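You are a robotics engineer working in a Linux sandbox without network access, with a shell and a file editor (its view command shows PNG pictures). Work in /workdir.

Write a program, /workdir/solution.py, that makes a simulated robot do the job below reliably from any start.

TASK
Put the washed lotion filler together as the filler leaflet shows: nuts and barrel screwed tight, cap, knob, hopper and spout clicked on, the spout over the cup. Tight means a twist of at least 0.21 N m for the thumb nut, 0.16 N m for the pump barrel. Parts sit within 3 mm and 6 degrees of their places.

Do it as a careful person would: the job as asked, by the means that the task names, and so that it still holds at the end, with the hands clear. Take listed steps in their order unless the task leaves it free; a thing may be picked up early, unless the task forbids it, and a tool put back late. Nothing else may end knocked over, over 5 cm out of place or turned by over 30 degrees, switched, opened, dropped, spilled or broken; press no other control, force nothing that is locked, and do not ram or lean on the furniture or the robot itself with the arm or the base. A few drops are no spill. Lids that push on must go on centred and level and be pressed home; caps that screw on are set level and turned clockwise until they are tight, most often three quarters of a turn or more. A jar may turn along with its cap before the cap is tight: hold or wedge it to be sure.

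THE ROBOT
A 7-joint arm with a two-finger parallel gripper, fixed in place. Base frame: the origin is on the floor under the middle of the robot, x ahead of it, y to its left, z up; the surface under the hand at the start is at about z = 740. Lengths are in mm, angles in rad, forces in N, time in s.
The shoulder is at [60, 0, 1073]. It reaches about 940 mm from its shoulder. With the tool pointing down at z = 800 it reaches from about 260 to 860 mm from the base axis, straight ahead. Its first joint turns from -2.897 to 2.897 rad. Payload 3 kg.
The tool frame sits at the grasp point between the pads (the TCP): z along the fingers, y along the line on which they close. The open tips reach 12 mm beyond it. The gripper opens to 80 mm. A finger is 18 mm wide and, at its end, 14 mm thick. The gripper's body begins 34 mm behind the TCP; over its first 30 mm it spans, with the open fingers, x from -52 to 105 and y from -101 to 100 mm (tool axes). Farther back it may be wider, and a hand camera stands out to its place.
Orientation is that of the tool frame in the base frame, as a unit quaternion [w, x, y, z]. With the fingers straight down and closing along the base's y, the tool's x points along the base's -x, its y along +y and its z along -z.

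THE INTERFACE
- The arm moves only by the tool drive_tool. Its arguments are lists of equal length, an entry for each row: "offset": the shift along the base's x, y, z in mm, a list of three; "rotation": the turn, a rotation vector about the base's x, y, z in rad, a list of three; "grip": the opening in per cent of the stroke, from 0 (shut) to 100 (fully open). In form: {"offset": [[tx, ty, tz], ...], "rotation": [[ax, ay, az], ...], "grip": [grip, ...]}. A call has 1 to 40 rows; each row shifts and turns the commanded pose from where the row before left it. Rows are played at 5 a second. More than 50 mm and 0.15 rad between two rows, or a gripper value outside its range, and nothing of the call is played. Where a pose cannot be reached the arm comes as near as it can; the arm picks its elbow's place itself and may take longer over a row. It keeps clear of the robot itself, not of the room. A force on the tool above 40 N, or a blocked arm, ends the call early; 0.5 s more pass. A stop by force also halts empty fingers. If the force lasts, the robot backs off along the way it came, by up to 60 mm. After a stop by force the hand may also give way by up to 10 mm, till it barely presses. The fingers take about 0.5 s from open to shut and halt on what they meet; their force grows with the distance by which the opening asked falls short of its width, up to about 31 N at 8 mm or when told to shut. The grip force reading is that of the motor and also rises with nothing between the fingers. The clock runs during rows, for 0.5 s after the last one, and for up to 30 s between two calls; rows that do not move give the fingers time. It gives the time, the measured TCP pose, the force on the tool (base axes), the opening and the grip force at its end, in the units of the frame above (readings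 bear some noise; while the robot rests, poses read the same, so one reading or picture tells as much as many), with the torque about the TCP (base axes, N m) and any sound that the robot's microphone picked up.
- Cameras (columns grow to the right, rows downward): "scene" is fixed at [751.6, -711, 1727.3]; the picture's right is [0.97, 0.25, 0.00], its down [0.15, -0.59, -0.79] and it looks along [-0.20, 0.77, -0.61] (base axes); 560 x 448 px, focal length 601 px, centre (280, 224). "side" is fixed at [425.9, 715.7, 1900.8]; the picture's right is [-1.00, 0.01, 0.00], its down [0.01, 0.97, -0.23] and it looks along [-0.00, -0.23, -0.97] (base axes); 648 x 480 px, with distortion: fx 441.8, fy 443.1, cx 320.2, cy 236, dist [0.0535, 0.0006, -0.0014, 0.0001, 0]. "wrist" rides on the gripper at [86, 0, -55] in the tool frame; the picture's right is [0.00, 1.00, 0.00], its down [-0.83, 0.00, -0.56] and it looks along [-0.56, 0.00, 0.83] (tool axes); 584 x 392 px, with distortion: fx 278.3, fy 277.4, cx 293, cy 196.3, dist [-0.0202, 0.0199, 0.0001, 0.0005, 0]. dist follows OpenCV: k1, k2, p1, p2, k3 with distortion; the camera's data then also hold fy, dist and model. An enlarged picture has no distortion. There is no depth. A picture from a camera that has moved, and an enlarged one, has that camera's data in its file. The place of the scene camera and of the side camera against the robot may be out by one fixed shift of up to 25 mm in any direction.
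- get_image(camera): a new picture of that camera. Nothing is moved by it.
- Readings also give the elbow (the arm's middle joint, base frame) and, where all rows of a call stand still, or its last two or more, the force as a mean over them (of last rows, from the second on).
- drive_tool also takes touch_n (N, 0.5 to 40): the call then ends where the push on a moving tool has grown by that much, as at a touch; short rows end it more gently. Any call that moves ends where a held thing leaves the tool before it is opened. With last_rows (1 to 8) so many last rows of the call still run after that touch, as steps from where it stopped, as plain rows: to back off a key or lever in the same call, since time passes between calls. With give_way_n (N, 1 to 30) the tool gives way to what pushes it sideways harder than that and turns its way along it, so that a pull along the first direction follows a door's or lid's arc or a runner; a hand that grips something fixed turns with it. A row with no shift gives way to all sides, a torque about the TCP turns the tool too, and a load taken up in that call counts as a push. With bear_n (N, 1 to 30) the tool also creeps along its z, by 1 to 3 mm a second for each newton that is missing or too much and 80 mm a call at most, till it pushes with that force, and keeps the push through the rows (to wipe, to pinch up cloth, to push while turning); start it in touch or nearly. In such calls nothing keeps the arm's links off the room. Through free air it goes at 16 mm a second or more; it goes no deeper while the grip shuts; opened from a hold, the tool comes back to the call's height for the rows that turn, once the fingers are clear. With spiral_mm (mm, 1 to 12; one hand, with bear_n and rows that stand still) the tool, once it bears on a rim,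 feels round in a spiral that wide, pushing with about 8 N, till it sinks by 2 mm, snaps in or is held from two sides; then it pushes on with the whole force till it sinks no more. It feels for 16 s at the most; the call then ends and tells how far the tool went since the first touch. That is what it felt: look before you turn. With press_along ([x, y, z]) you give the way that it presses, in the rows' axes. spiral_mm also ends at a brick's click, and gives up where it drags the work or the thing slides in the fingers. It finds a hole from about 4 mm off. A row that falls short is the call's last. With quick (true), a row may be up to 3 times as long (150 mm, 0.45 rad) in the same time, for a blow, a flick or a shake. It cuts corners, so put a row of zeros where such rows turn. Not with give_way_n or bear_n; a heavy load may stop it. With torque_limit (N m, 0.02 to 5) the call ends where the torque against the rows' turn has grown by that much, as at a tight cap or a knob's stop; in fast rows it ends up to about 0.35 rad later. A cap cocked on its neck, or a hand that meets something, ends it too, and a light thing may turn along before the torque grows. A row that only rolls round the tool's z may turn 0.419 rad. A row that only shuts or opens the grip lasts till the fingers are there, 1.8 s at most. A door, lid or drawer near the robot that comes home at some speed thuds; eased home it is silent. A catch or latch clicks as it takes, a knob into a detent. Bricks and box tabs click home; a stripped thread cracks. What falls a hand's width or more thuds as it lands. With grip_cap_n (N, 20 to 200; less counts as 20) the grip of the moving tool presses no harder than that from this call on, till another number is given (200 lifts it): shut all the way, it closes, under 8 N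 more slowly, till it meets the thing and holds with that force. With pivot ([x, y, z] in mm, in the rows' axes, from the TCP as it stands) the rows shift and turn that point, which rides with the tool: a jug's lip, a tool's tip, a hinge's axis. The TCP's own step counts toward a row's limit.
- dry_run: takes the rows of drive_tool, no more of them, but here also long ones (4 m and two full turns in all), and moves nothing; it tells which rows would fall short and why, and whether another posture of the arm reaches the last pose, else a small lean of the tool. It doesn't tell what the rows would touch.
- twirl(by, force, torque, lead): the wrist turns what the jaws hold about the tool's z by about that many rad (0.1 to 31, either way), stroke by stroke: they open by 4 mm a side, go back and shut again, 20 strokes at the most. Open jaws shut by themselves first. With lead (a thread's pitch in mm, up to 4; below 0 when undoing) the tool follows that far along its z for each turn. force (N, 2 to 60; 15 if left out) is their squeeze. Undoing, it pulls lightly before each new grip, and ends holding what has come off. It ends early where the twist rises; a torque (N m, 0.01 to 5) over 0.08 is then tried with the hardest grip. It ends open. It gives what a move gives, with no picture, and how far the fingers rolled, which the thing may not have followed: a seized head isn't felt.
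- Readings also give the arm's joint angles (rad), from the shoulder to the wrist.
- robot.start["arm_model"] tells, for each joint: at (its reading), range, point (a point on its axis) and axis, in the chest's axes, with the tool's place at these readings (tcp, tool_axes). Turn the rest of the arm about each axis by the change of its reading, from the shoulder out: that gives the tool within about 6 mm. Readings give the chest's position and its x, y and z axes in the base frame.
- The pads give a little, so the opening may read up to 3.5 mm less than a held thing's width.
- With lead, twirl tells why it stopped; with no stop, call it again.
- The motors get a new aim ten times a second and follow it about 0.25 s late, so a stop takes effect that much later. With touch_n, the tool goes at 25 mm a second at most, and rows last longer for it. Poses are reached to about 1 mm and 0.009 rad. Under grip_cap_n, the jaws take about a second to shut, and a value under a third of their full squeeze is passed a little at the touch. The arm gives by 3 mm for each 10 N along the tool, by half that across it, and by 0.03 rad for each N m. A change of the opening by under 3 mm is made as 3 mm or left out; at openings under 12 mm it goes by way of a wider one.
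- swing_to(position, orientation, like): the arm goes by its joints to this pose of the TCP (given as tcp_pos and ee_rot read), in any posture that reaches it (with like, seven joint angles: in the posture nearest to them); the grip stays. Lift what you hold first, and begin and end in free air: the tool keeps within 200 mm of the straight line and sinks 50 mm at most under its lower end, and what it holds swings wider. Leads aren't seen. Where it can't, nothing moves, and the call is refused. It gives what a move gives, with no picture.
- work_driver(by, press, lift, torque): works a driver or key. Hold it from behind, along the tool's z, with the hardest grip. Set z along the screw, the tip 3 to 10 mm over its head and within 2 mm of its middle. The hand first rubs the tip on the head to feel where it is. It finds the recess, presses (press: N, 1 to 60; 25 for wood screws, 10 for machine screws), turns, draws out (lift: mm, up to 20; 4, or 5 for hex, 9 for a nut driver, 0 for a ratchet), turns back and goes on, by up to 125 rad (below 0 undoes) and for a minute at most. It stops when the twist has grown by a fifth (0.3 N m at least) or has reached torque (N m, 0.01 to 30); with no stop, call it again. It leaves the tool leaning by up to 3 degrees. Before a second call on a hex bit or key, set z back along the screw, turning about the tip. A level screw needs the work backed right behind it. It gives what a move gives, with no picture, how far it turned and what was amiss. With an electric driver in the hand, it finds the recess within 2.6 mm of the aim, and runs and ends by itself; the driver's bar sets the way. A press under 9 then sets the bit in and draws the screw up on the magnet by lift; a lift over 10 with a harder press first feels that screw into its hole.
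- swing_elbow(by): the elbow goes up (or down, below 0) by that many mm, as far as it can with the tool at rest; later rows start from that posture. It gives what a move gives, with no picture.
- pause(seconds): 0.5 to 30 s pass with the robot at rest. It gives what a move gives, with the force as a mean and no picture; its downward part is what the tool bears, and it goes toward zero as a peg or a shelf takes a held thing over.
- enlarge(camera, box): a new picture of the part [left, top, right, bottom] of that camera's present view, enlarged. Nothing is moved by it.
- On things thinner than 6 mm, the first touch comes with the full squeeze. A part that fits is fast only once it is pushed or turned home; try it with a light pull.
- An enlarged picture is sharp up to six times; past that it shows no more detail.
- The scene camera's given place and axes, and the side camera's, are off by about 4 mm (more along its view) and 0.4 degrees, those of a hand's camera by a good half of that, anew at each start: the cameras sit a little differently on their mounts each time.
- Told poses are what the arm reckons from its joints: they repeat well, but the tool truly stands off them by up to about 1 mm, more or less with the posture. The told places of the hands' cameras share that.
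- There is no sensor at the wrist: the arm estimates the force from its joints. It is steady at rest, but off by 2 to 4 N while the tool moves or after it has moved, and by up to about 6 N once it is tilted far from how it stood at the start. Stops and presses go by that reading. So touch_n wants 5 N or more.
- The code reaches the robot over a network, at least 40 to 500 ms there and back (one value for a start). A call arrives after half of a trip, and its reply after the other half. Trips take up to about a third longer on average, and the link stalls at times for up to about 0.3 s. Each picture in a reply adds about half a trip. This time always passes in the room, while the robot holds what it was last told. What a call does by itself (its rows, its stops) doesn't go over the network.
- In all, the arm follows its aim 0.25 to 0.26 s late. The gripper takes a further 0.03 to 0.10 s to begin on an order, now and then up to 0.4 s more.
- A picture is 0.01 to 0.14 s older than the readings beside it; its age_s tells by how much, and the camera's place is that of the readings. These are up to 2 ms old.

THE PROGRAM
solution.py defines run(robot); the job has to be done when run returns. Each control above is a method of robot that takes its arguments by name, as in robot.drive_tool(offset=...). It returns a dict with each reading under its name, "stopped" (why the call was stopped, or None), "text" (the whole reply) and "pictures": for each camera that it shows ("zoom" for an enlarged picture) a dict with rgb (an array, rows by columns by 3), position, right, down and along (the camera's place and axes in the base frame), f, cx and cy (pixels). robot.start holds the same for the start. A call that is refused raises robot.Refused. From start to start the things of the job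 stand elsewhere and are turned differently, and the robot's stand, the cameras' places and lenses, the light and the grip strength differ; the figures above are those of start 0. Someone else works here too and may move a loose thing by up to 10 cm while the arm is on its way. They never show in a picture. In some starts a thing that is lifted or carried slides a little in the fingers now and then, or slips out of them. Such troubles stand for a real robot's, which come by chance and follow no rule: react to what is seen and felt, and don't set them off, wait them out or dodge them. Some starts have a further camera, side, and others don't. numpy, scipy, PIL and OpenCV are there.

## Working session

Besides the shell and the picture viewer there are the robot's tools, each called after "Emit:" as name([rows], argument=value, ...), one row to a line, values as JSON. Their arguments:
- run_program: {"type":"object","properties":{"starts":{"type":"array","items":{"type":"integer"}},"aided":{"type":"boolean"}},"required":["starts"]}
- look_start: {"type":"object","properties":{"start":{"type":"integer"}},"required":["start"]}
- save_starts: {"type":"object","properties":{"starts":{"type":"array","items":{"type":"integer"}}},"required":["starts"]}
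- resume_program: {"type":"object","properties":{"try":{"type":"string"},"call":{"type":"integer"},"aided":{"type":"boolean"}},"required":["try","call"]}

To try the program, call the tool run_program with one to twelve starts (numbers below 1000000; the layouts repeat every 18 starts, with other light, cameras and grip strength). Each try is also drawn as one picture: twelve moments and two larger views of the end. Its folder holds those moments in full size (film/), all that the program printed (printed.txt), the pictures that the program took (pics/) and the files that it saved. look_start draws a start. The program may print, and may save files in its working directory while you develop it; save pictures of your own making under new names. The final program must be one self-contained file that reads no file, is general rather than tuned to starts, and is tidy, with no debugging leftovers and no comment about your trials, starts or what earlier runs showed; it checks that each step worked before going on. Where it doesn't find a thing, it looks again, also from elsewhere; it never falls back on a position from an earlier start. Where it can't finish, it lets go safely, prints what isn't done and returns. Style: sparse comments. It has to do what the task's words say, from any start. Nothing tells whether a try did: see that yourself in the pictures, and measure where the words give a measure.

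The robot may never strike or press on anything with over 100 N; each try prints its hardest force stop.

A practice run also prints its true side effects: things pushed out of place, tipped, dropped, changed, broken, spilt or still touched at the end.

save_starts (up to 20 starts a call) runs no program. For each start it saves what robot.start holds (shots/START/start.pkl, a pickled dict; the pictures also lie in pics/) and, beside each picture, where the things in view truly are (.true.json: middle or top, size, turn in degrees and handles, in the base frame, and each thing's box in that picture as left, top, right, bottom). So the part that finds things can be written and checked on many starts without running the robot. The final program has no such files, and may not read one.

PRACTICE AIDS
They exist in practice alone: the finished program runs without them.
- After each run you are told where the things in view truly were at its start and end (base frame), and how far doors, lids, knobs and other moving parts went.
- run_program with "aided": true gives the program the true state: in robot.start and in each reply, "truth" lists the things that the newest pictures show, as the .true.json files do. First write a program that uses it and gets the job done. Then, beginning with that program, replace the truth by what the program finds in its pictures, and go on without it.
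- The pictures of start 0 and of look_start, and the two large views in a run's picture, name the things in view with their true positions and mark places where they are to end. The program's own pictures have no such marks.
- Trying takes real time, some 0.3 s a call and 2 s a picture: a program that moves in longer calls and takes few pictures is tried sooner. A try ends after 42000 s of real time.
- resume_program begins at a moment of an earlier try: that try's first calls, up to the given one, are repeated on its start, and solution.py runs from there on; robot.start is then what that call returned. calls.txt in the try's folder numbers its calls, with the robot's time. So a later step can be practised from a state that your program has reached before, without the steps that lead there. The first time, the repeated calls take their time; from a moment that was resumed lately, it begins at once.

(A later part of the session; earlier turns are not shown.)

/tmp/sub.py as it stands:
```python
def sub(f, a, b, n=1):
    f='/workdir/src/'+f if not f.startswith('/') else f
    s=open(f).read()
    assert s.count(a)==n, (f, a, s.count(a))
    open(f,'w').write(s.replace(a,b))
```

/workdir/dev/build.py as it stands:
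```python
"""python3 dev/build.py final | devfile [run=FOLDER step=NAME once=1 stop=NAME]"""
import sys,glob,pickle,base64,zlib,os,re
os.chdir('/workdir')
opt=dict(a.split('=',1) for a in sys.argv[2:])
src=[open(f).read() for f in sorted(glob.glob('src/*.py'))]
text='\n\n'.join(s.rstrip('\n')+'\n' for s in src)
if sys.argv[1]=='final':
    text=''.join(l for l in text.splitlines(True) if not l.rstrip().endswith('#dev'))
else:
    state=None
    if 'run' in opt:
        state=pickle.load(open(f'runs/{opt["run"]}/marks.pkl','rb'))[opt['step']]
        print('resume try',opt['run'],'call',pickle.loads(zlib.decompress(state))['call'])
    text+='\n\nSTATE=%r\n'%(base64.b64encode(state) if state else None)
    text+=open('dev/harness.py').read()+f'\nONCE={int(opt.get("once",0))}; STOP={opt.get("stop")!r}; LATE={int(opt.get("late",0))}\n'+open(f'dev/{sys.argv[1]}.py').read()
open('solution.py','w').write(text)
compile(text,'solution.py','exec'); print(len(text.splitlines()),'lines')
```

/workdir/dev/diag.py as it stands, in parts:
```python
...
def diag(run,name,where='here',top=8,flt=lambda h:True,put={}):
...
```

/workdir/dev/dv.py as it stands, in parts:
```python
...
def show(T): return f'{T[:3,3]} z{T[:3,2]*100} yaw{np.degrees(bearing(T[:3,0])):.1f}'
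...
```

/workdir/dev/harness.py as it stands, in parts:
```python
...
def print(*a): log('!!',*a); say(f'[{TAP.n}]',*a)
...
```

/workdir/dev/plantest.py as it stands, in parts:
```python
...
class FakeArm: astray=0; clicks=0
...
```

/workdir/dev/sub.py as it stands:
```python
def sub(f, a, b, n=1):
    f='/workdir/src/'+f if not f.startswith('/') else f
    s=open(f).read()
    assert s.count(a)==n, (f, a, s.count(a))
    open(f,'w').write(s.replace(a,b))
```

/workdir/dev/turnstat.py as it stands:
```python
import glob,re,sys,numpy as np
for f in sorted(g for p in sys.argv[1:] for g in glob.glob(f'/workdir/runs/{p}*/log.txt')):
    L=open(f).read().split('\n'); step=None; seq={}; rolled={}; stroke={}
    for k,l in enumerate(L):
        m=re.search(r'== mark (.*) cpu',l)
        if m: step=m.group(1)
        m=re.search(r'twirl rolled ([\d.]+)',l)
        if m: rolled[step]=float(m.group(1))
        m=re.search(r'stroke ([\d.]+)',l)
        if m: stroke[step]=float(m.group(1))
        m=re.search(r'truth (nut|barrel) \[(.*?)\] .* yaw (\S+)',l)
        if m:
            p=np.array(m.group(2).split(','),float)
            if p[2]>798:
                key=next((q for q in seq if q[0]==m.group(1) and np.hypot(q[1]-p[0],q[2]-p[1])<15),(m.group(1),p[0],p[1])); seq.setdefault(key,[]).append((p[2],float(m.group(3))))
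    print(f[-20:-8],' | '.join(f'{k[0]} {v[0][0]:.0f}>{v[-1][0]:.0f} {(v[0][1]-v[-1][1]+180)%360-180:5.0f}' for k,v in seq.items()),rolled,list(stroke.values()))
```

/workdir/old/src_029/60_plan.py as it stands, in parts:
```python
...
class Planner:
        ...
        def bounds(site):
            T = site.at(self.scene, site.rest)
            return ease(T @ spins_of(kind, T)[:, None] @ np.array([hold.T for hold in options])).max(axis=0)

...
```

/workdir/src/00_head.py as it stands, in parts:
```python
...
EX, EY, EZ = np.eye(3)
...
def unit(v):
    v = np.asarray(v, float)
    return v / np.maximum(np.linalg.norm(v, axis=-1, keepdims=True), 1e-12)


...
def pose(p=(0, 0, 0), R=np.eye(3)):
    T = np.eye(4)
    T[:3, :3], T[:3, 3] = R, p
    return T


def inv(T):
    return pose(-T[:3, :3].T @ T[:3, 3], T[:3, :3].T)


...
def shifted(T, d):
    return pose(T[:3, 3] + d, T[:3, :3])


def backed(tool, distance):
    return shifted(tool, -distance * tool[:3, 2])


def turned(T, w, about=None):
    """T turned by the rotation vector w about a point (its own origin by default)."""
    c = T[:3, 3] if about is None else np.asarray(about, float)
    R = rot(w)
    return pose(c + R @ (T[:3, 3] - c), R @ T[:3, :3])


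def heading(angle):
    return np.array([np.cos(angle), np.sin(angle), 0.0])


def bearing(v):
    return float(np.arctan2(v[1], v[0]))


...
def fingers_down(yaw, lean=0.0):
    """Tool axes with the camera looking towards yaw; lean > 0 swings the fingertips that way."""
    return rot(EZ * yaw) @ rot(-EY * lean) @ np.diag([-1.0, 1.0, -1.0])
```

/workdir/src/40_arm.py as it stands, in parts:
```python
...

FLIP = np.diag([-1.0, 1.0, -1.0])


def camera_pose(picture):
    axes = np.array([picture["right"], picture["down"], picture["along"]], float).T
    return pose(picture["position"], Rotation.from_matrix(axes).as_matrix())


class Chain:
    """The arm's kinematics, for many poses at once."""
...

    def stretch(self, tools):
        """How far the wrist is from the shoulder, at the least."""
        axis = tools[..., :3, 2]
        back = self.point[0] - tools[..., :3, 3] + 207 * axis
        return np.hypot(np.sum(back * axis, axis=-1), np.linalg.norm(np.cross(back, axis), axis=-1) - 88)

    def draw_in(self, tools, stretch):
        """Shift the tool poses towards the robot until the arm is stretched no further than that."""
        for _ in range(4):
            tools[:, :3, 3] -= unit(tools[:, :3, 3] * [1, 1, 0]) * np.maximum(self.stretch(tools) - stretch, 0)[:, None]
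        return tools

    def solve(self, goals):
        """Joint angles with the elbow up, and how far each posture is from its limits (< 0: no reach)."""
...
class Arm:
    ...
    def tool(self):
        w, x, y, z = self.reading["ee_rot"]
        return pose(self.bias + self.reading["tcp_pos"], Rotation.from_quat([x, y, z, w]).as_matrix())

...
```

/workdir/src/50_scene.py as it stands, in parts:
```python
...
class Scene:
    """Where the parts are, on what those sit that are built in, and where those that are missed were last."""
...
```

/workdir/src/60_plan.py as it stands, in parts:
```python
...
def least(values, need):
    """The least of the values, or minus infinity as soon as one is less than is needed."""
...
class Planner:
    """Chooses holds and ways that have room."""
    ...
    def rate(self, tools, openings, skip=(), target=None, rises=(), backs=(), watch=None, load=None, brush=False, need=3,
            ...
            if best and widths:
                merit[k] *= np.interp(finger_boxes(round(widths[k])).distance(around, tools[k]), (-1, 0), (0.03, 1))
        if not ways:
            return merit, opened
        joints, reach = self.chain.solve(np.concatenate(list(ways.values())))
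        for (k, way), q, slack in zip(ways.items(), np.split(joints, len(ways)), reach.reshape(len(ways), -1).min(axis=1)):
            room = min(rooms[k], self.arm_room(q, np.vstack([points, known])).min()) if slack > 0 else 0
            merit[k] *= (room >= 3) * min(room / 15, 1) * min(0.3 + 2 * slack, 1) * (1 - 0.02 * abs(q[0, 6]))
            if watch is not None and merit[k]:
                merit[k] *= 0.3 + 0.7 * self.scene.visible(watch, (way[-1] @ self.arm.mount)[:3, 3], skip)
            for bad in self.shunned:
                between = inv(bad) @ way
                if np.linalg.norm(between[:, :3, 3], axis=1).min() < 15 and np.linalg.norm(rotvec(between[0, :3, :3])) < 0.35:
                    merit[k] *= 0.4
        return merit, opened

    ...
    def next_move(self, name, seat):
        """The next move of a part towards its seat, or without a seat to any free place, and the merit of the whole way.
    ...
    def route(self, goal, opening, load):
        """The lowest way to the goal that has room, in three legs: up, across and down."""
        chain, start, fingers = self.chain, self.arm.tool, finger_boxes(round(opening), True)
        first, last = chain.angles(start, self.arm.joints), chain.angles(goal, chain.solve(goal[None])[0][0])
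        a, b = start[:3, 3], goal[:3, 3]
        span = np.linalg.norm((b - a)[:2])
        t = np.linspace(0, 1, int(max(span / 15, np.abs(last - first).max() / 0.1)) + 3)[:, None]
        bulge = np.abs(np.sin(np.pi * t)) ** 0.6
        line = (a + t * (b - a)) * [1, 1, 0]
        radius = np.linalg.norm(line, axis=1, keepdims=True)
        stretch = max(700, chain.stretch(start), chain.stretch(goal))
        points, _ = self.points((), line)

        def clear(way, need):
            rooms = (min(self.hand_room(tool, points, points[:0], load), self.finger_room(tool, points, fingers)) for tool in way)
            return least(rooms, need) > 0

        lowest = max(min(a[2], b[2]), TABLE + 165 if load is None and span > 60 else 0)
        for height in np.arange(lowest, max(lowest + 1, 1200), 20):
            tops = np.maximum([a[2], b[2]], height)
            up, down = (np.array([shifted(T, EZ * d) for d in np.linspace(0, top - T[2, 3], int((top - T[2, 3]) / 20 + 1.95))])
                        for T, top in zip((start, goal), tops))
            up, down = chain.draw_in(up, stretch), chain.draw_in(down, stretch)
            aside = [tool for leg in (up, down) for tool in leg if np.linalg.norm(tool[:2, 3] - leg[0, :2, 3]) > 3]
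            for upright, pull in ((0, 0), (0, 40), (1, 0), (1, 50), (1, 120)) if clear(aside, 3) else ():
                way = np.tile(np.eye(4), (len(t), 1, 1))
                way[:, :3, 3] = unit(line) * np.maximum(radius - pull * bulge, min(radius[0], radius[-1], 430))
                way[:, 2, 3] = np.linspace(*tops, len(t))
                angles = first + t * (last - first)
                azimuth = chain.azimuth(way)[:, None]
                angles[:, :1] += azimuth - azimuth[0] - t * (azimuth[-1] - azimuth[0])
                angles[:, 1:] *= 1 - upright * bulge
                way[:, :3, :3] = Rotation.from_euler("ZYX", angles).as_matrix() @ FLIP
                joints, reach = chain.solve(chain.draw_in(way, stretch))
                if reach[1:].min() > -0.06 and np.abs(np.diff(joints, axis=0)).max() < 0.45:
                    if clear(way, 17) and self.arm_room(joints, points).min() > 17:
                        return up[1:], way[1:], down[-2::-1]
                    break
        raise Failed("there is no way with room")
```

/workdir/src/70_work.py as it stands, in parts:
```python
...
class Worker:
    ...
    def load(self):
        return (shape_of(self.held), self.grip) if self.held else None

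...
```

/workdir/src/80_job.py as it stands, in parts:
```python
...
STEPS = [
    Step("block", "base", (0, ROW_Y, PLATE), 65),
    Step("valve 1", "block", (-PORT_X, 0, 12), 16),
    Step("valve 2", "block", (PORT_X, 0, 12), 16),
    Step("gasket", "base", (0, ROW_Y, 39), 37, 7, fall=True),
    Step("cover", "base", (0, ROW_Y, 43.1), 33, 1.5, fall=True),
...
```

```bash
cd /workdir; export OMP_NUM_THREADS=1; python3 dev/plantest.py 023_start33 | cut -c1-400; python3 - <<'E'
exec(open('/workdir/dev/sub.py').read())
sub('40_arm.py','''FLIP = np.diag([-1.0, 1.0, -1.0])
''','''FLIP = np.diag([-1.0, 1.0, -1.0])
# With the wrist nearer to the shoulder than this, the elbow may be at its stop.
FOLDED = 222.0
''')
sub('40_arm.py','''    def stretch(self, tools):
        """How far the wrist is from the shoulder, at the least."""
        axis = tools[..., :3, 2]
        back = self.point[0] - tools[..., :3, 3] + 207 * axis
        return np.hypot(np.sum(back * axis, axis=-1), np.linalg.norm(np.cross(back, axis), axis=-1) - 88)

    def draw_in(self, tools, stretch):
        """Shift the tool poses towards the robot until the arm is stretched no further than that."""
        for _ in range(4):
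            tools[:, :3, 3] -= unit(tools[:, :3, 3] * [1, 1, 0]) * np.maximum(self.stretch(tools) - stretch, 0)[:, None]
        return tools
''','''    def span(self, tools):
        """From the shoulder to where the wrist meets the tool's axis."""
        return tools[..., :3, 3] - 207 * tools[..., :3, 2] - self.point[0]

    def stretch(self, tools):
        """How far the wrist is from the shoulder, at the least."""
        axis, span = tools[..., :3, 2], self.span(tools)
        return np.hypot(np.sum(span * axis, axis=-1), np.linalg.norm(np.cross(span, axis), axis=-1) - 88)

    def confine(self, tools, nearest, farthest):
        """Shift the tool poses level until the arm's stretch lies between these bounds."""
        for _ in range(4):
            tools[:, :2, 3] -= unit(tools[:, :2, 3]) * np.maximum(self.stretch(tools) - farthest, 0)[:, None]
            tools[:, :2, 3] += unit(self.span(tools)[:, :2]) * np.maximum(nearest - self.stretch(tools), 0)[:, None]
        return tools
''')
sub('60_plan.py','''        stretch = max(700, chain.stretch(start), chain.stretch(goal))
        points, _ = self.points((), line)
''','''        stretches = chain.stretch(np.array([start, goal]))
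        points, _ = self.points((), line)

        def confined(way):
            nearest = stretches + 0.2 * np.linalg.norm(way[:, None, :3, 3] - [a, b], axis=2)
            return chain.confine(way, nearest.min(axis=1, initial=FOLDED), stretches.max(initial=700))
''')
sub('60_plan.py','up, down = chain.draw_in(up, stretch), chain.draw_in(down, stretch)','up, down = confined(up), confined(down)')
sub('60_plan.py','chain.solve(chain.draw_in(way, stretch))','chain.solve(confined(way))')
sub('60_plan.py','''            if watch is not None and merit[k]:
''','''            merit[k] *= np.interp(self.chain.stretch(way).min(), (FOLDED - 50, FOLDED), (0.3, 1))
            if watch is not None and merit[k]:
''')
E
grep -n "draw_in" src/*.py dev/*.py
cat > /tmp/r.py <<'E'
import zlib
exec(open('/workdir/dev/plantest.py').read().split("if __name__")[0])
st=pickle.loads(zlib.decompress(pickle.load(open('runs/057_start159/marks.pkl','rb'))['spout']))
arm=FakeArm(); arm.chain=ch=Chain(st['start']); arm.mount=st['arm']['mount']; sc=Scene(); vars(sc).update(st['scene']); pl=Planner(arm,sc)
seat=STEPS[-3].seat; sc.places['spout']=sc.places['cover']@turned(seat.local,EZ*5*np.pi/6); print(show(sc.places['spout']))
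T=camera_pose(json.load(open('runs/069_start213/pics/664_zoom.json')))@inv(st['arm']['told'])
for up in (0,12):
    arm.tool=shifted(backed(shifted(T,-EZ*33),75),EZ*up); arm.joints=ch.solve(arm.tool[None])[0][0]; az=bearing(arm.tool[:3,3])
    m,(g,site,_)=pl.next_move('spout',seat)
    for goal in (pose(heading(az)*560+EZ*1080,fingers_down(az)),backed(sc.places['spout']@g.spin@g.hold.T,75)):
        try:
            for leg in pl.route(goal,36,None):
                if len(leg): print('  ',leg[0,:3,3],leg[-1,:3,3],'stretch',ch.stretch(leg).min().round(),'reach',ch.solve(leg)[1].min().round(2))
        except Failed as e: print(e)
        print()
E
python3 /tmp/r.py; (python3 dev/plantest.py half=0 > /tmp/p0.txt 2>&1 & python3 dev/plantest.py half=1 > /tmp/p1.txt 2>&1; wait); cat /tmp/p0.txt /tmp/p1.txt | cut -c1-330
```

```text
15 37s barrel 0.09 park l1.57 | spout 0.01 park l1.57 | spout 0.01 port l1.1 | spout 0.02 port l0.33 tube49 | spout 0.04 l0.72 | (spout 24s)
[416.72  25.38 792.  ] z[  0.   0. 100.] yaw-28.4
   [367.68  77.35 870.66] [382.09  94.05 905.  ] stretch 178.0 reach 0.04
   [379.43  82.54 912.  ] [ 550.53  102.53 1080.  ] stretch 186.0 reach 0.05

   [368.37  78.14 872.08] [397.85 112.33 965.  ] stretch 178.0 reach 0.04
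   [388.62  98.28 965.  ] [386.15 -31.19 965.  ] stretch 196.0 reach 0.06
   [386.15 -31.19 944.83] [386.15 -31.19 924.66] stretch 231.0 reach 0.07

   [368.18  77.93 885.25] [376.14  87.15 905.  ] stretch 172.0 reach 0.02
   [373.42  76.01 912.  ] [ 550.53  102.53 1080.  ] stretch 177.0 reach 0.03

   [368.25  78.   885.39] [392.22 105.8  965.  ] stretch 172.0 reach 0.02
   [382.95  91.82 965.  ] [386.15 -31.19 965.  ] stretch 188.0 reach 0.03
   [386.15 -31.19 944.83] [386.15 -31.19 924.66] stretch 231.0 reach 0.07

1 30s gasket 0.25 op7 x45 | barrel 0 | hopper 1.00 park | barrel 0.10 park l1.57 | spout 0.03 park l1.57 | spout 0.03 port l1.1 | spout 0.06 port l0.36 tube49 | spout 0.15 l0.82
0 22s spout 0.04 park l1.57 | spout 0.05 port l0.82 | spout 0.08 port l0.2 tube31 | spout 0.09 l0.82
3 20s block 0.12 op4 | barrel 0.10 park l1.57 | spout 0.04 park l1.57 | spout 0.05 port l0.82 | spout 0.08 port l0.2 tube49 | spout 0.24 l0.72
6 20s barrel 0 | hopper 1.00 park | barrel 0.10 park l1.57 | barrel 0.30 l1.3 | spout 0.05 port l0.95 | spout 0.08 port l0.33 tube31 | spout 0.18 l0.82
12 11s barrel 0.11 l1.3 op7 | spout 0.24 l0.82 | hopper 0.17 l1.1
13 24s barrel 0 | hopper 1.00 park | barrel 0.16 l1.1 | cup 0.27 l0.33 | spout 0.02 port l1.1 | spout 0.04 port l0.82 | spout 0.08 port l0.2 tube49 | spout 0.18 l0.82
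9 31s block 0 | DRAG 884 | block 0.03 l0.6 x-18 | DRAG 856 | barrel 0.08 park l1.57 | spout 0.02 park l1.57 | spout 0.02 port l1.1 | spout 0.04 l0.33 tube49 | (spout 15s)
2 19s barrel 0 | piston 1.00 park | barrel 0 | hopper 1.00 park | barrel 0.22 l1.3 | spout 0.05 port l0.82 | spout 0.09 port l0.2 tube49 | spout 0.30 l0.72
5 13s barrel 0.12 park l1.57 | spout 0.07 park l1.57 tube19 | spout 0.16 l0.82
8 24s barrel 0.25 l1.1 | spout 0.03 park l1.57 tube19 | spout 0.04 port l0.82 | spout 0.06 port l0.2 tube49 | spout 0.09 l0.82
15 39s barrel 0.09 park l1.57 | spout 0.01 park l1.57 | spout 0.01 port l1.1 op4 | spout 0.02 port tube50 | spout 0.02 port l0.33 tube49 | spout 0.03 l0.33 tube49 | (spout 27s)
17 24s barrel 0.11 park l1.85 | spout 0.02 park l1.85 op7 | spout 0.02 port l0.82 | spout 0.03 port l0.2 tube31 | spout 0.04 l0.2 tube49 | hopper 0.11 l0.95
```

```bash
cd /workdir; cp -r src old/src_070; python3 dev/build.py job
```

```text
2353 lines
```

Emit:
run_program(starts=[249,267,285,236,237,238,239,240,241,242,243,244], aided=true)

```text
start 249: the program ran to its end; ended at 1872 s after 800 calls; force stops 0; side effects: none; picture: runs/070_start249/film.png
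truly, at the start (base frame, mm): filler base middle [472.0, 67.0, 777.0], turned -178.0 degrees; valve block middle [621.0, 378.0, 759.0], turned -87.0 degrees; check valve middle [382.0, 442.0, 759.0], turned 148.0 degrees; check valve middle [361.0, 394.0, 759.0], turned 54.0 degrees; gasket middle [466.0, 371.0, 755.0], turned -87.0 degrees; port cover middle [544.0, 375.0, 766.0], turned -87.0 degrees; piston middle [513.0, -248.0, 812.0], turned -90.0 degrees; dose collar middle [507.0, -304.0, 753.0], turned 15.0 degrees; drip cup middle [403.0, -156.0, 756.0], turned -90.0 degrees; hopper lid middle [508.0, -156.0, 760.0], turned -90.0 degrees; thumb nut middle [384.0, 323.0, 753.0], turned -148.0 degrees; thumb nut middle [431.0, 193.0, 748.0], turned -106.0 degrees; pump barrel middle [618.0, -259.0, 764.0], turned 139.0 degrees; barrel cap middle [395.0, -235.0, 754.0], turned -50.0 degrees; plunger knob middle [385.0, -352.0, 758.0], turned 109.0 degrees; spout middle [573.0, -349.0, 754.0], turned 123.0 degrees
truly, at the end (base frame, mm): filler base middle [471.0, 68.0, 777.0], turned -178.0 degrees; valve block middle [473.0, 28.0, 765.0], turned -178.0 degrees; check valve middle [418.0, 26.0, 777.0], turned 100.0 degrees; check valve middle [529.0, 29.0, 777.0], turned 0.0 degrees; gasket middle [473.0, 28.0, 781.0], turned -178.0 degrees; port cover middle [473.0, 28.0, 796.0], turned -178.0 degrees; piston middle [473.0, 29.0, 872.0], turned -58.0 degrees; dose collar middle [473.0, 29.0, 902.0], turned 151.0 degrees; drip cup middle [414.0, 101.0, 762.0], turned 7.0 degrees; hopper lid middle [527.0, 30.0, 911.0], turned -65.0 degrees; thumb nut middle [373.0, 25.0, 801.0], turned 144.0 degrees; thumb nut middle [573.0, 31.0, 801.0], turned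 165.0 degrees; pump barrel middle [473.0, 28.0, 841.0], turned -22.0 degrees; barrel cap middle [473.0, 28.0, 885.0], turned 20.0 degrees; plunger knob middle [473.0, 29.0, 939.0], turned 160.0 degrees; spout middle [417.0, 61.0, 827.0], turned -179.0 degrees
end 800 calls 1872 s, cpu 118

start 267: the program ran to its end; ended at 1836 s after 799 calls; force stops 0; side effects: none; picture: runs/070_start267/film.png
truly, at the start (base frame, mm): filler base middle [472.0, 67.0, 777.0], turned -178.0 degrees; valve block middle [621.0, 379.0, 759.0], turned -87.0 degrees; check valve middle [382.0, 442.0, 759.0], turned 148.0 degrees; check valve middle [361.0, 394.0, 759.0], turned 54.0 degrees; gasket middle [466.0, 371.0, 755.0], turned -87.0 degrees; port cover middle [543.0, 375.0, 766.0], turned -87.0 degrees; piston middle [513.0, -248.0, 812.0], turned -90.0 degrees; dose collar middle [507.0, -304.0, 753.0], turned 15.0 degrees; drip cup middle [403.0, -156.0, 756.0], turned -90.0 degrees; hopper lid middle [508.0, -156.0, 760.0], turned -90.0 degrees; thumb nut middle [384.0, 323.0, 753.0], turned -148.0 degrees; thumb nut middle [430.0, 193.0, 748.0], turned -106.0 degrees; pump barrel middle [618.0, -259.0, 764.0], turned 139.0 degrees; barrel cap middle [395.0, -235.0, 754.0], turned -49.0 degrees; plunger knob middle [385.0, -352.0, 758.0], turned 109.0 degrees; spout middle [573.0, -349.0, 754.0], turned 123.0 degrees
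truly, at the end (base frame, mm): filler base middle [472.0, 68.0, 777.0], turned -178.0 degrees; valve block middle [474.0, 27.0, 765.0], turned -178.0 degrees; check valve middle [419.0, 25.0, 777.0], turned 94.0 degrees; check valve middle [529.0, 29.0, 777.0], turned 5.0 degrees; gasket middle [473.0, 28.0, 781.0], turned -178.0 degrees; port cover middle [473.0, 28.0, 796.0], turned -178.0 degrees; piston middle [473.0, 27.0, 872.0], turned -61.0 degrees; dose collar middle [473.0, 27.0, 902.0], turned 77.0 degrees; drip cup middle [415.0, 101.0, 762.0], turned 7.0 degrees; hopper lid middle [528.0, 30.0, 911.0], turned -75.0 degrees; thumb nut middle [373.0, 24.0, 801.0], turned 152.0 degrees; thumb nut middle [573.0, 31.0, 801.0], turned 147.0 degrees; pump barrel middle [473.0, 28.0, 841.0], turned -3.0 degrees; barrel cap middle [473.0, 28.0, 885.0], turned -9.0 degrees; plunger knob middle [473.0, 27.0, 939.0], turned 151.0 degrees; spout middle [418.0, 60.0, 827.0], turned -180.0 degrees
end 799 calls 1836 s, cpu 128

start 285: the program ran to its end; ended at 2337 s after 890 calls; force stops 0; side effects: none; picture: runs/070_start285/film.png
truly, at the start (base frame, mm): filler base middle [472.0, 67.0, 777.0], turned -178.0 degrees; valve block middle [621.0, 378.0, 759.0], turned -87.0 degrees; check valve middle [382.0, 442.0, 759.0], turned 148.0 degrees; check valve middle [361.0, 394.0, 759.0], turned 54.0 degrees; gasket middle [466.0, 371.0, 755.0], turned -87.0 degrees; port cover middle [544.0, 375.0, 766.0], turned -87.0 degrees; piston middle [513.0, -248.0, 812.0], turned -90.0 degrees; dose collar middle [507.0, -304.0, 753.0], turned 15.0 degrees; drip cup middle [403.0, -156.0, 756.0], turned -90.0 degrees; hopper lid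 middle [508.0, -156.0, 760.0], turned -90.0 degrees; thumb nut middle [384.0, 323.0, 753.0], turned -148.0 degrees; thumb nut middle [431.0, 193.0, 748.0], turned -106.0 degrees; pump barrel middle [618.0, -259.0, 764.0], turned 139.0 degrees; barrel cap middle [395.0, -235.0, 754.0], turned -50.0 degrees; plunger knob middle [385.0, -352.0, 758.0], turned 109.0 degrees; spout middle [573.0, -349.0, 754.0], turned 123.0 degrees
truly, at the end (base frame, mm): filler base middle [472.0, 66.0, 777.0], turned -178.0 degrees; valve block middle [474.0, 27.0, 765.0], turned -178.0 degrees; check valve middle [418.0, 25.0, 777.0], turned 99.0 degrees; check valve middle [529.0, 28.0, 777.0], turned -7.0 degrees; gasket middle [473.0, 26.0, 781.0], turned -178.0 degrees; port cover middle [473.0, 25.0, 796.0], turned -178.0 degrees; piston middle [473.0, 25.0, 872.0], turned -55.0 degrees; dose collar middle [473.0, 25.0, 902.0], turned 159.0 degrees; drip cup middle [415.0, 99.0, 762.0], turned 6.0 degrees; hopper lid middle [528.0, 27.0, 911.0], turned -69.0 degrees; thumb nut middle [573.0, 29.0, 801.0], turned 125.0 degrees; thumb nut middle [373.0, 23.0, 801.0], turned 170.0 degrees; pump barrel middle [473.0, 25.0, 841.0], turned -22.0 degrees; barrel cap middle [473.0, 25.0, 885.0], turned -32.0 degrees; plunger knob middle [473.0, 25.0, 939.0], turned 159.0 degrees; spout middle [419.0, 58.0, 827.0], turned 178.0 degrees
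[147] gasket: the gasket does not sit in its place
[777] spout: the spout is not home
end 890 calls 2336 s, cpu 187

start 236: the program ran to its end; ended at 2200 s after 836 calls; force stops 0; side effects: none; picture: runs/070_start236/film.png
truly, at the start (base frame, mm): filler base middle [336.0, 392.0, 777.0], turned -47.0 degrees; valve block middle [257.0, 763.0, 759.0], turned -45.0 degrees; check valve middle [-6.0, 670.0, 759.0], turned -50.0 degrees; check valve middle [90.0, 626.0, 759.0], turned 47.0 degrees; gasket middle [146.0, 653.0, 755.0], turned -45.0 degrees; port cover middle [202.0, 708.0, 766.0], turned -45.0 degrees; piston middle [609.0, 258.0, 812.0], turned -45.0 degrees; dose collar middle [631.0, 185.0, 753.0], turned 137.0 degrees; drip cup middle [452.0, 252.0, 756.0], turned -71.0 degrees; hopper lid middle [540.0, 320.0, 760.0], turned -45.0 degrees; thumb nut middle [129.0, 554.0, 753.0], turned -164.0 degrees; thumb nut middle [207.0, 492.0, 751.0], turned 56.0 degrees; pump barrel middle [672.0, 334.0, 764.0], turned 67.0 degrees; barrel cap middle [543.0, 148.0, 754.0], turned 76.0 degrees; plunger knob middle [620.0, 127.0, 758.0], turned -168.0 degrees; spout middle [708.0, 283.0, 754.0], turned -179.0 degrees
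truly, at the end (base frame, mm): filler base middle [336.0, 392.0, 777.0], turned -47.0 degrees; valve block middle [365.0, 421.0, 765.0], turned -47.0 degrees; check valve middle [402.0, 380.0, 777.0], turned -98.0 degrees; check valve middle [327.0, 461.0, 777.0], turned 39.0 degrees; gasket middle [365.0, 420.0, 781.0], turned -47.0 degrees; port cover middle [365.0, 419.0, 796.0], turned -47.0 degrees; piston middle [365.0, 419.0, 872.0], turned -21.0 degrees; dose collar middle [365.0, 419.0, 902.0], turned -166.0 degrees; drip cup middle [349.0, 328.0, 762.0], turned 26.0 degrees; hopper lid middle [328.0, 460.0, 911.0], turned -107.0 degrees; thumb nut middle [297.0, 492.0, 801.0], turned 162.0 degrees; thumb nut middle [434.0, 347.0, 801.0], turned -28.0 degrees; pump barrel middle [365.0, 419.0, 841.0], turned 9.0 degrees; barrel cap middle [365.0, 419.0, 885.0], turned 53.0 degrees; plunger knob middle [365.0, 419.0, 939.0], turned -115.0 degrees; spout middle [377.0, 356.0, 827.0], turned -47.0 degrees
[177] nut 1: the nut 1 is not where it was
end 836 calls 2200 s, cpu 110

start 237: the program ran to its end; ended at 2009 s after 848 calls; force stops 0; side effects: none; picture: runs/070_start237/film.png
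truly, at the start (base frame, mm): filler base middle [405.0, 477.0, 777.0], turned -43.0 degrees; valve block middle [232.0, 771.0, 759.0], turned -45.0 degrees; check valve middle [9.0, 682.0, 759.0], turned 59.0 degrees; check valve middle [45.0, 633.0, 759.0], turned -45.0 degrees; gasket middle [122.0, 661.0, 755.0], turned -45.0 degrees; port cover middle [174.0, 732.0, 766.0], turned 137.0 degrees; piston middle [609.0, 258.0, 812.0], turned -45.0 degrees; dose collar middle [666.0, 165.0, 753.0], turned 88.0 degrees; drip cup middle [455.0, 251.0, 756.0], turned 57.0 degrees; hopper lid middle [540.0, 344.0, 760.0], turned 137.0 degrees; thumb nut middle [91.0, 611.0, 753.0], turned 120.0 degrees; thumb nut middle [250.0, 426.0, 748.0], turned -25.0 degrees; pump barrel middle [696.0, 281.0, 764.0], turned 47.0 degrees; barrel cap middle [531.0, 180.0, 754.0], turned -45.0 degrees; plunger knob middle [623.0, 135.0, 758.0], turned 25.0 degrees; spout middle [750.0, 225.0, 752.0], turned -151.0 degrees
truly, at the end (base frame, mm): filler base middle [406.0, 477.0, 777.0], turned -43.0 degrees; valve block middle [432.0, 506.0, 765.0], turned -43.0 degrees; check valve middle [473.0, 469.0, 777.0], turned 8.0 degrees; check valve middle [392.0, 543.0, 777.0], turned -75.0 degrees; gasket middle [432.0, 507.0, 781.0], turned -43.0 degrees; port cover middle [433.0, 506.0, 796.0], turned -43.0 degrees; piston middle [433.0, 506.0, 872.0], turned -30.0 degrees; dose collar middle [433.0, 506.0, 902.0], turned 155.0 degrees; drip cup middle [423.0, 414.0, 762.0], turned 85.0 degrees; hopper lid middle [392.0, 543.0, 911.0], turned 56.0 degrees; thumb nut middle [506.0, 438.0, 801.0], turned 16.0 degrees; thumb nut middle [359.0, 574.0, 801.0], turned -40.0 degrees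; pump barrel middle [433.0, 506.0, 841.0], turned -116.0 degrees; barrel cap middle [433.0, 506.0, 885.0], turned 6.0 degrees; plunger knob middle [433.0, 506.0, 939.0], turned 76.0 degrees; spout middle [450.0, 443.0, 827.0], turned -43.0 degrees
[417] barrel: the barrel is not where it was
end 848 calls 2009 s, cpu 142

start 238: the program ran to its end; ended at 2049 s after 836 calls; force stops 0; side effects: none; picture: runs/070_start238/film.png
truly, at the start (base frame, mm): filler base middle [381.0, 467.0, 777.0], turned -53.0 degrees; valve block middle [221.0, 728.0, 759.0], turned -45.0 degrees; check valve middle [-31.0, 645.0, 759.0], turned 93.0 degrees; check valve middle [41.0, 604.0, 759.0], turned 143.0 degrees; gasket middle [111.0, 617.0, 755.0], turned -45.0 degrees; port cover middle [166.0, 672.0, 766.0], turned -45.0 degrees; piston middle [578.0, 225.0, 812.0], turned -46.0 degrees; dose collar middle [587.0, 128.0, 753.0], turned 145.0 degrees; drip cup middle [435.0, 214.0, 756.0], turned -46.0 degrees; hopper lid middle [510.0, 288.0, 760.0], turned -46.0 degrees; thumb nut middle [54.0, 536.0, 753.0], turned 14.0 degrees; thumb nut middle [220.0, 382.0, 748.0], turned 69.0 degrees; pump barrel middle [630.0, 256.0, 764.0], turned 104.0 degrees; barrel cap middle [500.0, 121.0, 754.0], turned 65.0 degrees; plunger knob middle [580.0, 65.0, 758.0], turned -46.0 degrees; spout middle [686.0, 158.0, 752.0], turned -95.0 degrees
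truly, at the end (base frame, mm): filler base middle [380.0, 467.0, 777.0], turned -53.0 degrees; valve block middle [413.0, 491.0, 765.0], turned -53.0 degrees; check valve middle [446.0, 447.0, 777.0], turned 64.0 degrees; check valve middle [379.0, 535.0, 777.0], turned 113.0 degrees; gasket middle [412.0, 491.0, 781.0], turned -53.0 degrees; port cover middle [411.0, 491.0, 796.0], turned -53.0 degrees; piston middle [411.0, 490.0, 872.0], turned -25.0 degrees; dose collar middle [410.0, 491.0, 902.0], turned 168.0 degrees; drip cup middle [386.0, 401.0, 762.0], turned -31.0 degrees; hopper lid middle [378.0, 535.0, 911.0], turned -107.0 degrees; thumb nut middle [473.0, 411.0, 801.0], turned -68.0 degrees; thumb nut middle [352.0, 570.0, 801.0], turned 44.0 degrees; pump barrel middle [411.0, 491.0, 841.0], turned -14.0 degrees; barrel cap middle [411.0, 491.0, 885.0], turned 123.0 degrees; plunger knob middle [411.0, 490.0, 939.0], turned 5.0 degrees; spout middle [417.0, 426.0, 827.0], turned -53.0 degrees
end 836 calls 2049 s, cpu 91

start 239: the program ran to its end; ended at 1936 s after 790 calls; force stops 0; side effects: none; picture: runs/070_start239/film.png
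truly, at the start (base frame, mm): filler base middle [567.0, 162.0, 777.0], turned -95.0 degrees; valve block middle [669.0, 482.0, 759.0], turned -85.0 degrees; check valve middle [436.0, 553.0, 759.0], turned -100.0 degrees; check valve middle [437.0, 498.0, 759.0], turned -85.0 degrees; gasket middle [514.0, 470.0, 755.0], turned -85.0 degrees; port cover middle [591.0, 476.0, 766.0], turned -85.0 degrees; piston middle [563.0, -148.0, 812.0], turned -90.0 degrees; dose collar middle [579.0, -202.0, 753.0], turned 3.0 degrees; drip cup middle [453.0, -56.0, 756.0], turned -90.0 degrees; hopper lid middle [535.0, -36.0, 760.0], turned -50.0 degrees; thumb nut middle [443.0, 430.0, 753.0], turned -85.0 degrees; thumb nut middle [430.0, 216.0, 748.0], turned 104.0 degrees; pump barrel middle [666.0, -177.0, 764.0], turned -160.0 degrees; barrel cap middle [453.0, -198.0, 754.0], turned 52.0 degrees; plunger knob middle [523.0, -230.0, 758.0], turned -1.0 degrees; spout middle [660.0, -294.0, 755.0], turned -107.0 degrees
truly, at the end (base frame, mm): filler base middle [567.0, 162.0, 777.0], turned -95.0 degrees; valve block middle [607.0, 159.0, 765.0], turned -95.0 degrees; check valve middle [602.0, 104.0, 777.0], turned -134.0 degrees; check valve middle [612.0, 213.0, 777.0], turned -109.0 degrees; gasket middle [606.0, 158.0, 781.0], turned -95.0 degrees; port cover middle [607.0, 158.0, 796.0], turned -95.0 degrees; piston middle [607.0, 158.0, 872.0], turned -65.0 degrees; dose collar middle [607.0, 159.0, 902.0], turned 58.0 degrees; drip cup middle [528.0, 110.0, 762.0], turned -78.0 degrees; hopper lid middle [612.0, 213.0, 911.0], turned 0.0 degrees; thumb nut middle [598.0, 59.0, 801.0], turned 161.0 degrees; thumb nut middle [616.0, 258.0, 801.0],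 turned 87.0 degrees; pump barrel middle [607.0, 158.0, 841.0], turned -119.0 degrees; barrel cap middle [607.0, 158.0, 885.0], turned 147.0 degrees; plunger knob middle [607.0, 158.0, 939.0], turned 41.0 degrees; spout middle [568.0, 106.0, 827.0], turned -94.0 degrees
end 790 calls 1936 s, cpu 82

start 240: the program ran to its end; ended at 2047 s after 880 calls; force stops 0; side effects: none; picture: runs/070_start240/film.png
truly, at the start (base frame, mm): filler base middle [511.0, 204.0, 777.0], turned 37.0 degrees; valve block middle [678.0, 540.0, 759.0], turned -83.0 degrees; check valve middle [440.0, 586.0, 759.0], turned -179.0 degrees; check valve middle [425.0, 530.0, 759.0], turned 165.0 degrees; gasket middle [523.0, 522.0, 755.0], turned -83.0 degrees; port cover middle [601.0, 531.0, 766.0], turned -83.0 degrees; piston middle [563.0, -98.0, 812.0], turned -90.0 degrees; dose collar middle [586.0, -215.0, 753.0], turned 38.0 degrees; drip cup middle [453.0, -6.0, 756.0], turned -90.0 degrees; hopper lid middle [558.0, -6.0, 760.0], turned -90.0 degrees; thumb nut middle [454.0, 479.0, 753.0], turned -83.0 degrees; thumb nut middle [470.0, 390.0, 753.0], turned 103.0 degrees; pump barrel middle [641.0, -89.0, 764.0], turned 36.0 degrees; barrel cap middle [453.0, -98.0, 754.0], turned -90.0 degrees; plunger knob middle [456.0, -229.0, 758.0], turned -91.0 degrees; spout middle [627.0, -161.0, 754.0], turned -180.0 degrees
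truly, at the end (base frame, mm): filler base middle [509.0, 205.0, 777.0], turned 37.0 degrees; valve block middle [485.0, 238.0, 765.0], turned 37.0 degrees; check valve middle [441.0, 204.0, 777.0], turned 148.0 degrees; check valve middle [529.0, 270.0, 777.0], turned 145.0 degrees; gasket middle [485.0, 237.0, 781.0], turned -143.0 degrees; port cover middle [485.0, 236.0, 796.0], turned 37.0 degrees; piston middle [484.0, 236.0, 872.0], turned -65.0 degrees; dose collar middle [484.0, 236.0, 902.0], turned -23.0 degrees; drip cup middle [574.0, 210.0, 762.0], turned -144.0 degrees; hopper lid middle [440.0, 203.0, 911.0], turned -56.0 degrees; thumb nut middle [405.0, 177.0, 801.0], turned -146.0 degrees; thumb nut middle [565.0, 297.0, 801.0], turned 23.0 degrees; pump barrel middle [485.0, 236.0, 841.0], turned -33.0 degrees; barrel cap middle [485.0, 236.0, 885.0], turned -55.0 degrees; plunger knob middle [484.0, 236.0, 939.0], turned -46.0 degrees; spout middle [549.0, 241.0, 827.0], turned 37.0 degrees
[136] gasket: the gasket slipped out of the fingers
[304] nut 2: the nut 2 is not to be seen
end 880 calls 2047 s, cpu 152

start 241: the program ran to its end; ended at 1887 s after 740 calls; force stops 0; side effects: none; picture: runs/070_start241/film.png
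truly, at the start (base frame, mm): filler base middle [369.0, 516.0, 777.0], turned -52.0 degrees; valve block middle [214.0, 801.0, 759.0], turned -50.0 degrees; check valve middle [-3.0, 738.0, 759.0], turned -51.0 degrees; check valve middle [1.0, 665.0, 759.0], turned -109.0 degrees; gasket middle [95.0, 699.0, 755.0], turned -50.0 degrees; port cover middle [155.0, 750.0, 766.0], turned -50.0 degrees; piston middle [589.0, 274.0, 812.0], turned -47.0 degrees; dose collar middle [627.0, 183.0, 753.0], turned -47.0 degrees; drip cup middle [454.0, 260.0, 756.0], turned -132.0 degrees; hopper lid middle [522.0, 337.0, 760.0], turned -47.0 degrees; thumb nut middle [61.0, 626.0, 753.0], turned -50.0 degrees; thumb nut middle [181.0, 498.0, 748.0], turned 104.0 degrees; pump barrel middle [644.0, 327.0, 764.0], turned 72.0 degrees; barrel cap middle [509.0, 198.0, 754.0], turned -47.0 degrees; plunger knob middle [611.0, 133.0, 758.0], turned -67.0 degrees; spout middle [689.0, 217.0, 754.0], turned -169.0 degrees
truly, at the end (base frame, mm): filler base middle [368.0, 514.0, 777.0], turned -52.0 degrees; valve block middle [399.0, 538.0, 765.0], turned -52.0 degrees; check valve middle [432.0, 495.0, 777.0], turned -100.0 degrees; check valve middle [365.0, 582.0, 777.0], turned -141.0 degrees; gasket middle [399.0, 538.0, 781.0], turned -51.0 degrees; port cover middle [399.0, 538.0, 796.0], turned -52.0 degrees; piston middle [399.0, 538.0, 872.0], turned -20.0 degrees; dose collar middle [399.0, 538.0, 902.0], turned -3.0 degrees; drip cup middle [374.0, 449.0, 762.0], turned -111.0 degrees; hopper lid middle [365.0, 580.0, 911.0], turned -114.0 degrees; thumb nut middle [461.0, 460.0, 801.0], turned -145.0 degrees; thumb nut middle [337.0, 617.0, 801.0], turned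 81.0 degrees; pump barrel middle [399.0, 538.0, 841.0], turned -66.0 degrees; barrel cap middle [399.0, 538.0, 885.0], turned -8.0 degrees; plunger knob middle [399.0, 538.0, 939.0], turned -31.0 degrees; spout middle [407.0, 473.0, 827.0], turned -51.0 degrees
end 740 calls 1886 s, cpu 81

start 242: the program ran to its end; ended at 1953 s after 766 calls; force stops 1, the hardest at 40 N; side effects: none; picture: runs/070_start242/film.png
truly, at the start (base frame, mm): filler base middle [325.0, 470.0, 777.0], turned 65.0 degrees; valve block middle [237.0, 801.0, 759.0], turned -49.0 degrees; check valve middle [-2.0, 725.0, 759.0], turned -49.0 degrees; check valve middle [17.0, 667.0, 759.0], turned 25.0 degrees; gasket middle [120.0, 699.0, 755.0], turned -49.0 degrees; port cover middle [179.0, 750.0, 766.0], turned -49.0 degrees; piston middle [573.0, 293.0, 812.0], turned -45.0 degrees; dose collar middle [601.0, 158.0, 753.0], turned 119.0 degrees; drip cup middle [440.0, 262.0, 756.0], turned 45.0 degrees; hopper lid middle [518.0, 371.0, 760.0], turned 42.0 degrees; thumb nut middle [70.0, 640.0, 753.0], turned 107.0 degrees; thumb nut middle [255.0, 609.0, 751.0], turned -172.0 degrees; pump barrel middle [626.0, 351.0, 764.0], turned 86.0 degrees; barrel cap middle [496.0, 216.0, 754.0], turned -45.0 degrees; plunger knob middle [539.0, 174.0, 758.0], turned 45.0 degrees; spout middle [653.0, 265.0, 754.0], turned 27.0 degrees
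truly, at the end (base frame, mm): filler base middle [324.0, 470.0, 777.0], turned 65.0 degrees; valve block middle [288.0, 487.0, 765.0], turned 65.0 degrees; check valve middle [313.0, 537.0, 777.0], turned -77.0 degrees; check valve middle [265.0, 437.0, 777.0], turned -1.0 degrees; gasket middle [288.0, 486.0, 781.0], turned -115.0 degrees; port cover middle [289.0, 487.0, 796.0], turned 65.0 degrees; piston middle [289.0, 487.0, 872.0], turned -14.0 degrees; dose collar middle [289.0, 487.0, 902.0], turned -133.0 degrees; drip cup middle [379.0, 504.0, 762.0], turned -15.0 degrees; hopper lid middle [266.0, 437.0, 911.0], turned 68.0 degrees; thumb nut middle [246.0, 396.0, 801.0], turned -16.0 degrees; thumb nut middle [331.0, 577.0, 801.0], turned 88.0 degrees; pump barrel middle [289.0, 487.0, 841.0], turned -25.0 degrees; barrel cap middle [289.0, 487.0, 885.0], turned -2.0 degrees; plunger knob middle [289.0, 487.0, 939.0], turned 92.0 degrees; spout middle [344.0, 522.0, 827.0], turned 65.0 degrees
end 766 calls 1953 s, cpu 108

start 243: the program ran to its end; ended at 2259 s after 907 calls; force stops 0; side effects: none; picture: runs/070_start243/film.png
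truly, at the start (base frame, mm): filler base middle [381.0, 485.0, 777.0], turned -135.0 degrees; valve block middle [243.0, 850.0, 759.0], turned -42.0 degrees; check valve middle [19.0, 752.0, 759.0], turned 72.0 degrees; check valve middle [65.0, 701.0, 759.0], turned -42.0 degrees; gasket middle [139.0, 734.0, 755.0], turned -42.0 degrees; port cover middle [191.0, 792.0, 766.0], turned -42.0 degrees; piston middle [604.0, 339.0, 812.0], turned -44.0 degrees; dose collar middle [631.0, 268.0, 753.0], turned 35.0 degrees; drip cup middle [461.0, 324.0, 756.0], turned -44.0 degrees; hopper lid middle [559.0, 390.0, 760.0], turned -11.0 degrees; thumb nut middle [116.0, 656.0, 753.0], turned -42.0 degrees; thumb nut middle [322.0, 648.0, 748.0], turned 22.0 degrees; pump barrel middle [692.0, 361.0, 764.0], turned 46.0 degrees; barrel cap middle [527.0, 260.0, 754.0], turned -44.0 degrees; plunger knob middle [607.0, 177.0, 758.0], turned -24.0 degrees; spout middle [676.0, 300.0, 754.0], turned 137.0 degrees
truly, at the end (base frame, mm): filler base middle [380.0, 485.0, 777.0], turned -136.0 degrees; valve block middle [409.0, 457.0, 765.0], turned 44.0 degrees; check valve middle [370.0, 419.0, 777.0], turned 33.0 degrees; check valve middle [449.0, 495.0, 777.0], turned -81.0 degrees; gasket middle [408.0, 458.0, 781.0], turned -136.0 degrees; port cover middle [408.0, 457.0, 796.0], turned -136.0 degrees; piston middle [408.0, 457.0, 872.0], turned -19.0 degrees; dose collar middle [408.0, 457.0, 902.0], turned 6.0 degrees; drip cup middle [316.0, 473.0, 762.0], turned -66.0 degrees; hopper lid middle [447.0, 496.0, 911.0], turned 7.0 degrees; thumb nut middle [337.0, 387.0, 801.0], turned -83.0 degrees; thumb nut middle [480.0, 526.0, 801.0], turned -57.0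 degrees; pump barrel middle [408.0, 457.0, 841.0], turned -72.0 degrees; barrel cap middle [408.0, 457.0, 885.0], turned 9.0 degrees; plunger knob middle [408.0, 457.0, 939.0], turned 12.0 degrees; spout middle [344.0, 443.0, 827.0], turned -135.0 degrees
[239] nut 1: the nut 1 is not where it was
end 907 calls 2258 s, cpu 152

start 244: the program ran to its end; ended at 2286 s after 902 calls; force stops 0; side effects: none; picture: runs/070_start244/film.png
truly, at the start (base frame, mm): filler base middle [335.0, 491.0, 777.0], turned -51.0 degrees; valve block middle [186.0, 763.0, 759.0], turned -45.0 degrees; check valve middle [-71.0, 669.0, 759.0], turned -107.0 degrees; check valve middle [-1.0, 624.0, 759.0], turned -45.0 degrees; gasket middle [76.0, 653.0, 755.0], turned -45.0 degrees; port cover middle [131.0, 708.0, 766.0], turned -45.0 degrees; piston middle [541.0, 244.0, 812.0], turned -51.0 degrees; dose collar middle [543.0, 142.0, 753.0], turned 95.0 degrees; drip cup middle [384.0, 246.0, 756.0], turned 94.0 degrees; hopper lid middle [454.0, 322.0, 760.0], turned 91.0 degrees; thumb nut middle [47.0, 576.0, 753.0], turned -45.0 degrees; thumb nut middle [184.0, 421.0, 748.0], turned -91.0 degrees; pump barrel middle [599.0, 285.0, 764.0], turned 82.0 degrees; barrel cap middle [456.0, 175.0, 754.0], turned -51.0 degrees; plunger knob middle [514.0, 103.0, 758.0], turned -51.0 degrees; spout middle [638.0, 202.0, 754.0], turned -171.0 degrees
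truly, at the end (base frame, mm): filler base middle [334.0, 489.0, 777.0], turned -51.0 degrees; valve block middle [366.0, 514.0, 765.0], turned -51.0 degrees; check valve middle [400.0, 471.0, 777.0], turned -62.0 degrees; gasket middle [365.0, 514.0, 781.0], turned -51.0 degrees; port cover middle [365.0, 513.0, 796.0], turned -51.0 degrees; piston middle [365.0, 513.0, 872.0], turned -25.0 degrees; dose collar middle [364.0, 513.0, 902.0], turned 145.0 degrees; drip cup middle [341.0, 425.0, 762.0], turned 117.0 degrees; hopper lid middle [331.0, 556.0, 911.0], turned 17.0 degrees; thumb nut middle [303.0, 592.0, 801.0], turned -79.0 degrees; thumb nut middle [427.0, 436.0, 801.0], turned 173.0 degrees; pump barrel middle [365.0, 513.0, 841.0], turned -21.0 degrees; barrel cap middle [365.0, 513.0, 885.0], turned 45.0 degrees; plunger knob middle [365.0, 513.0, 939.0], turned -5.0 degrees; spout middle [373.0, 448.0, 827.0], turned -50.0 degrees; hopper middle [330.0, 556.0, 848.0], turned -92.0 degrees
[647] spout: the spout slipped out of the fingers
[763] spout: the spout is not where it was
end 902 calls 2286 s, cpu 193
```

```bash
cd /workdir; python3 dev/turnstat.py 070 | cut -c1-80; for d in runs/070_*; do echo $d $(grep nipped $d/log.txt | awk '{print $4"/"$NF}') crack=$(grep -c crack $d/log.txt) thud=$(grep -c thud $d/log.txt) snap=$(grep -c "heard.*snap" $d/log.txt) pop=$(grep -c "heard.*pop" $d/log.txt); done; grep -E "truth valve|confirm valve|truth (gasket|cover)" runs/070_start244/log.txt | cut -c1-150
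```

```text
070_start236 nut 809>801    35 | nut 809>801    23 | barrel 847>841     0 {'nut 
070_start237 nut 809>801    37 | nut 809>801    28 | barrel 847>841     0 {'nut 
070_start238 nut 809>801    32 | nut 809>801    34 | barrel 847>841     0 {'nut 
070_start239 nut 809>801    25 | nut 809>801    27 | barrel 847>841     0 {'nut 
070_start240 nut 809>801    31 | nut 809>801    30 | barrel 847>841    23 {'nut 
070_start241 nut 809>801    31 | nut 809>801    19 | barrel 847>841     0 {'nut 
070_start242 nut 809>801    97 | nut 809>801    36 | barrel 847>841     0 {'nut 
070_start243 nut 809>801    28 | nut 809>801    22 | barrel 847>841     0 {'nut 
070_start244 nut 809>801    30 | nut 809>801    31 | barrel 847>841     0 {'nut 
070_start249 nut 809>801    31 | nut 809>801    25 | barrel 847>841    -1 {'nut 
070_start267 nut 809>801    35 | nut 809>801    25 | barrel 847>841     0 {'nut 
070_start285 nut 809>801    44 | nut 809>801    30 | barrel 847>841     0 {'nut 
runs/070_start236 0.35/44.8 0.68/45.0 0.05/45.2 crack=0 thud=0 snap=4 pop=0
runs/070_start237 0.30/40.2 0.64/38.4 0.10/39.9 crack=0 thud=0 snap=4 pop=0
runs/070_start238 0.89/30.1 0.53/30.4 0.08/30.0 crack=0 thud=0 snap=4 pop=0
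runs/070_start239 0.29/33.9 0.08/33.9 0.10/33.7 crack=0 thud=0 snap=4 pop=0
runs/070_start240 0.40/27.2 0.77/27.5 0.17/26.5 crack=0 thud=0 snap=5 pop=1
runs/070_start241 0.23/34.8 0.45/35.2 0.07/35.3 crack=0 thud=0 snap=4 pop=0
runs/070_start242 0.79/42.1 0.59/39.5 0.08/42.5 crack=0 thud=0 snap=4 pop=0
runs/070_start243 0.31/33.3 0.48/33.7 0.05/33.5 crack=0 thud=0 snap=4 pop=0
runs/070_start244 0.89/27.6 0.89/26.7 0.08/26.9 crack=0 thud=0 snap=4 pop=0
runs/070_start249 0.28/31.2 0.44/31.6 0.09/30.9 crack=0 thud=0 snap=4 pop=0
runs/070_start267 0.14/34.2 0.78/33.9 0.07/34.2 crack=0 thud=0 snap=4 pop=0
runs/070_start285 0.37/35.1 0.62/34.8 0.06/35.5 crack=0 thud=0 snap=4 pop=0
[92 168s]   confirm valve 1 [-0.06  0.3   1.03] [-0.07 -0.02 -0.  ] score 0.90 seen 0.36
[92 168s]    truth valve [333.0, 559.0, 777.0] [763.0, 792.0] yaw -143.0 tilt 0 
[92 168s]    truth valve [-1.0, 624.0, 759.0] [745.0, 774.0] yaw -45.0 tilt 0 
[124 221s]   confirm valve 2 [0.47 0.67 0.82] [-0.1   0.04  0.  ] score 0.90 seen 0.36
[124 221s]    truth valve [333.0, 559.0, 777.0] [763.0, 792.0] yaw -143.0 tilt 0 
[124 221s]    truth valve [402.0, 473.0, 777.0] [763.0, 792.0] yaw -62.0 tilt 0 
[152 267s]    truth gasket [367.0, 515.0, 781.0] [779.0, 783.0] yaw -51.0 tilt 0 
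[178 311s]    truth cover [366.0, 515.0, 796.0] [783.0, 809.0] yaw -51.0 tilt 0 
```

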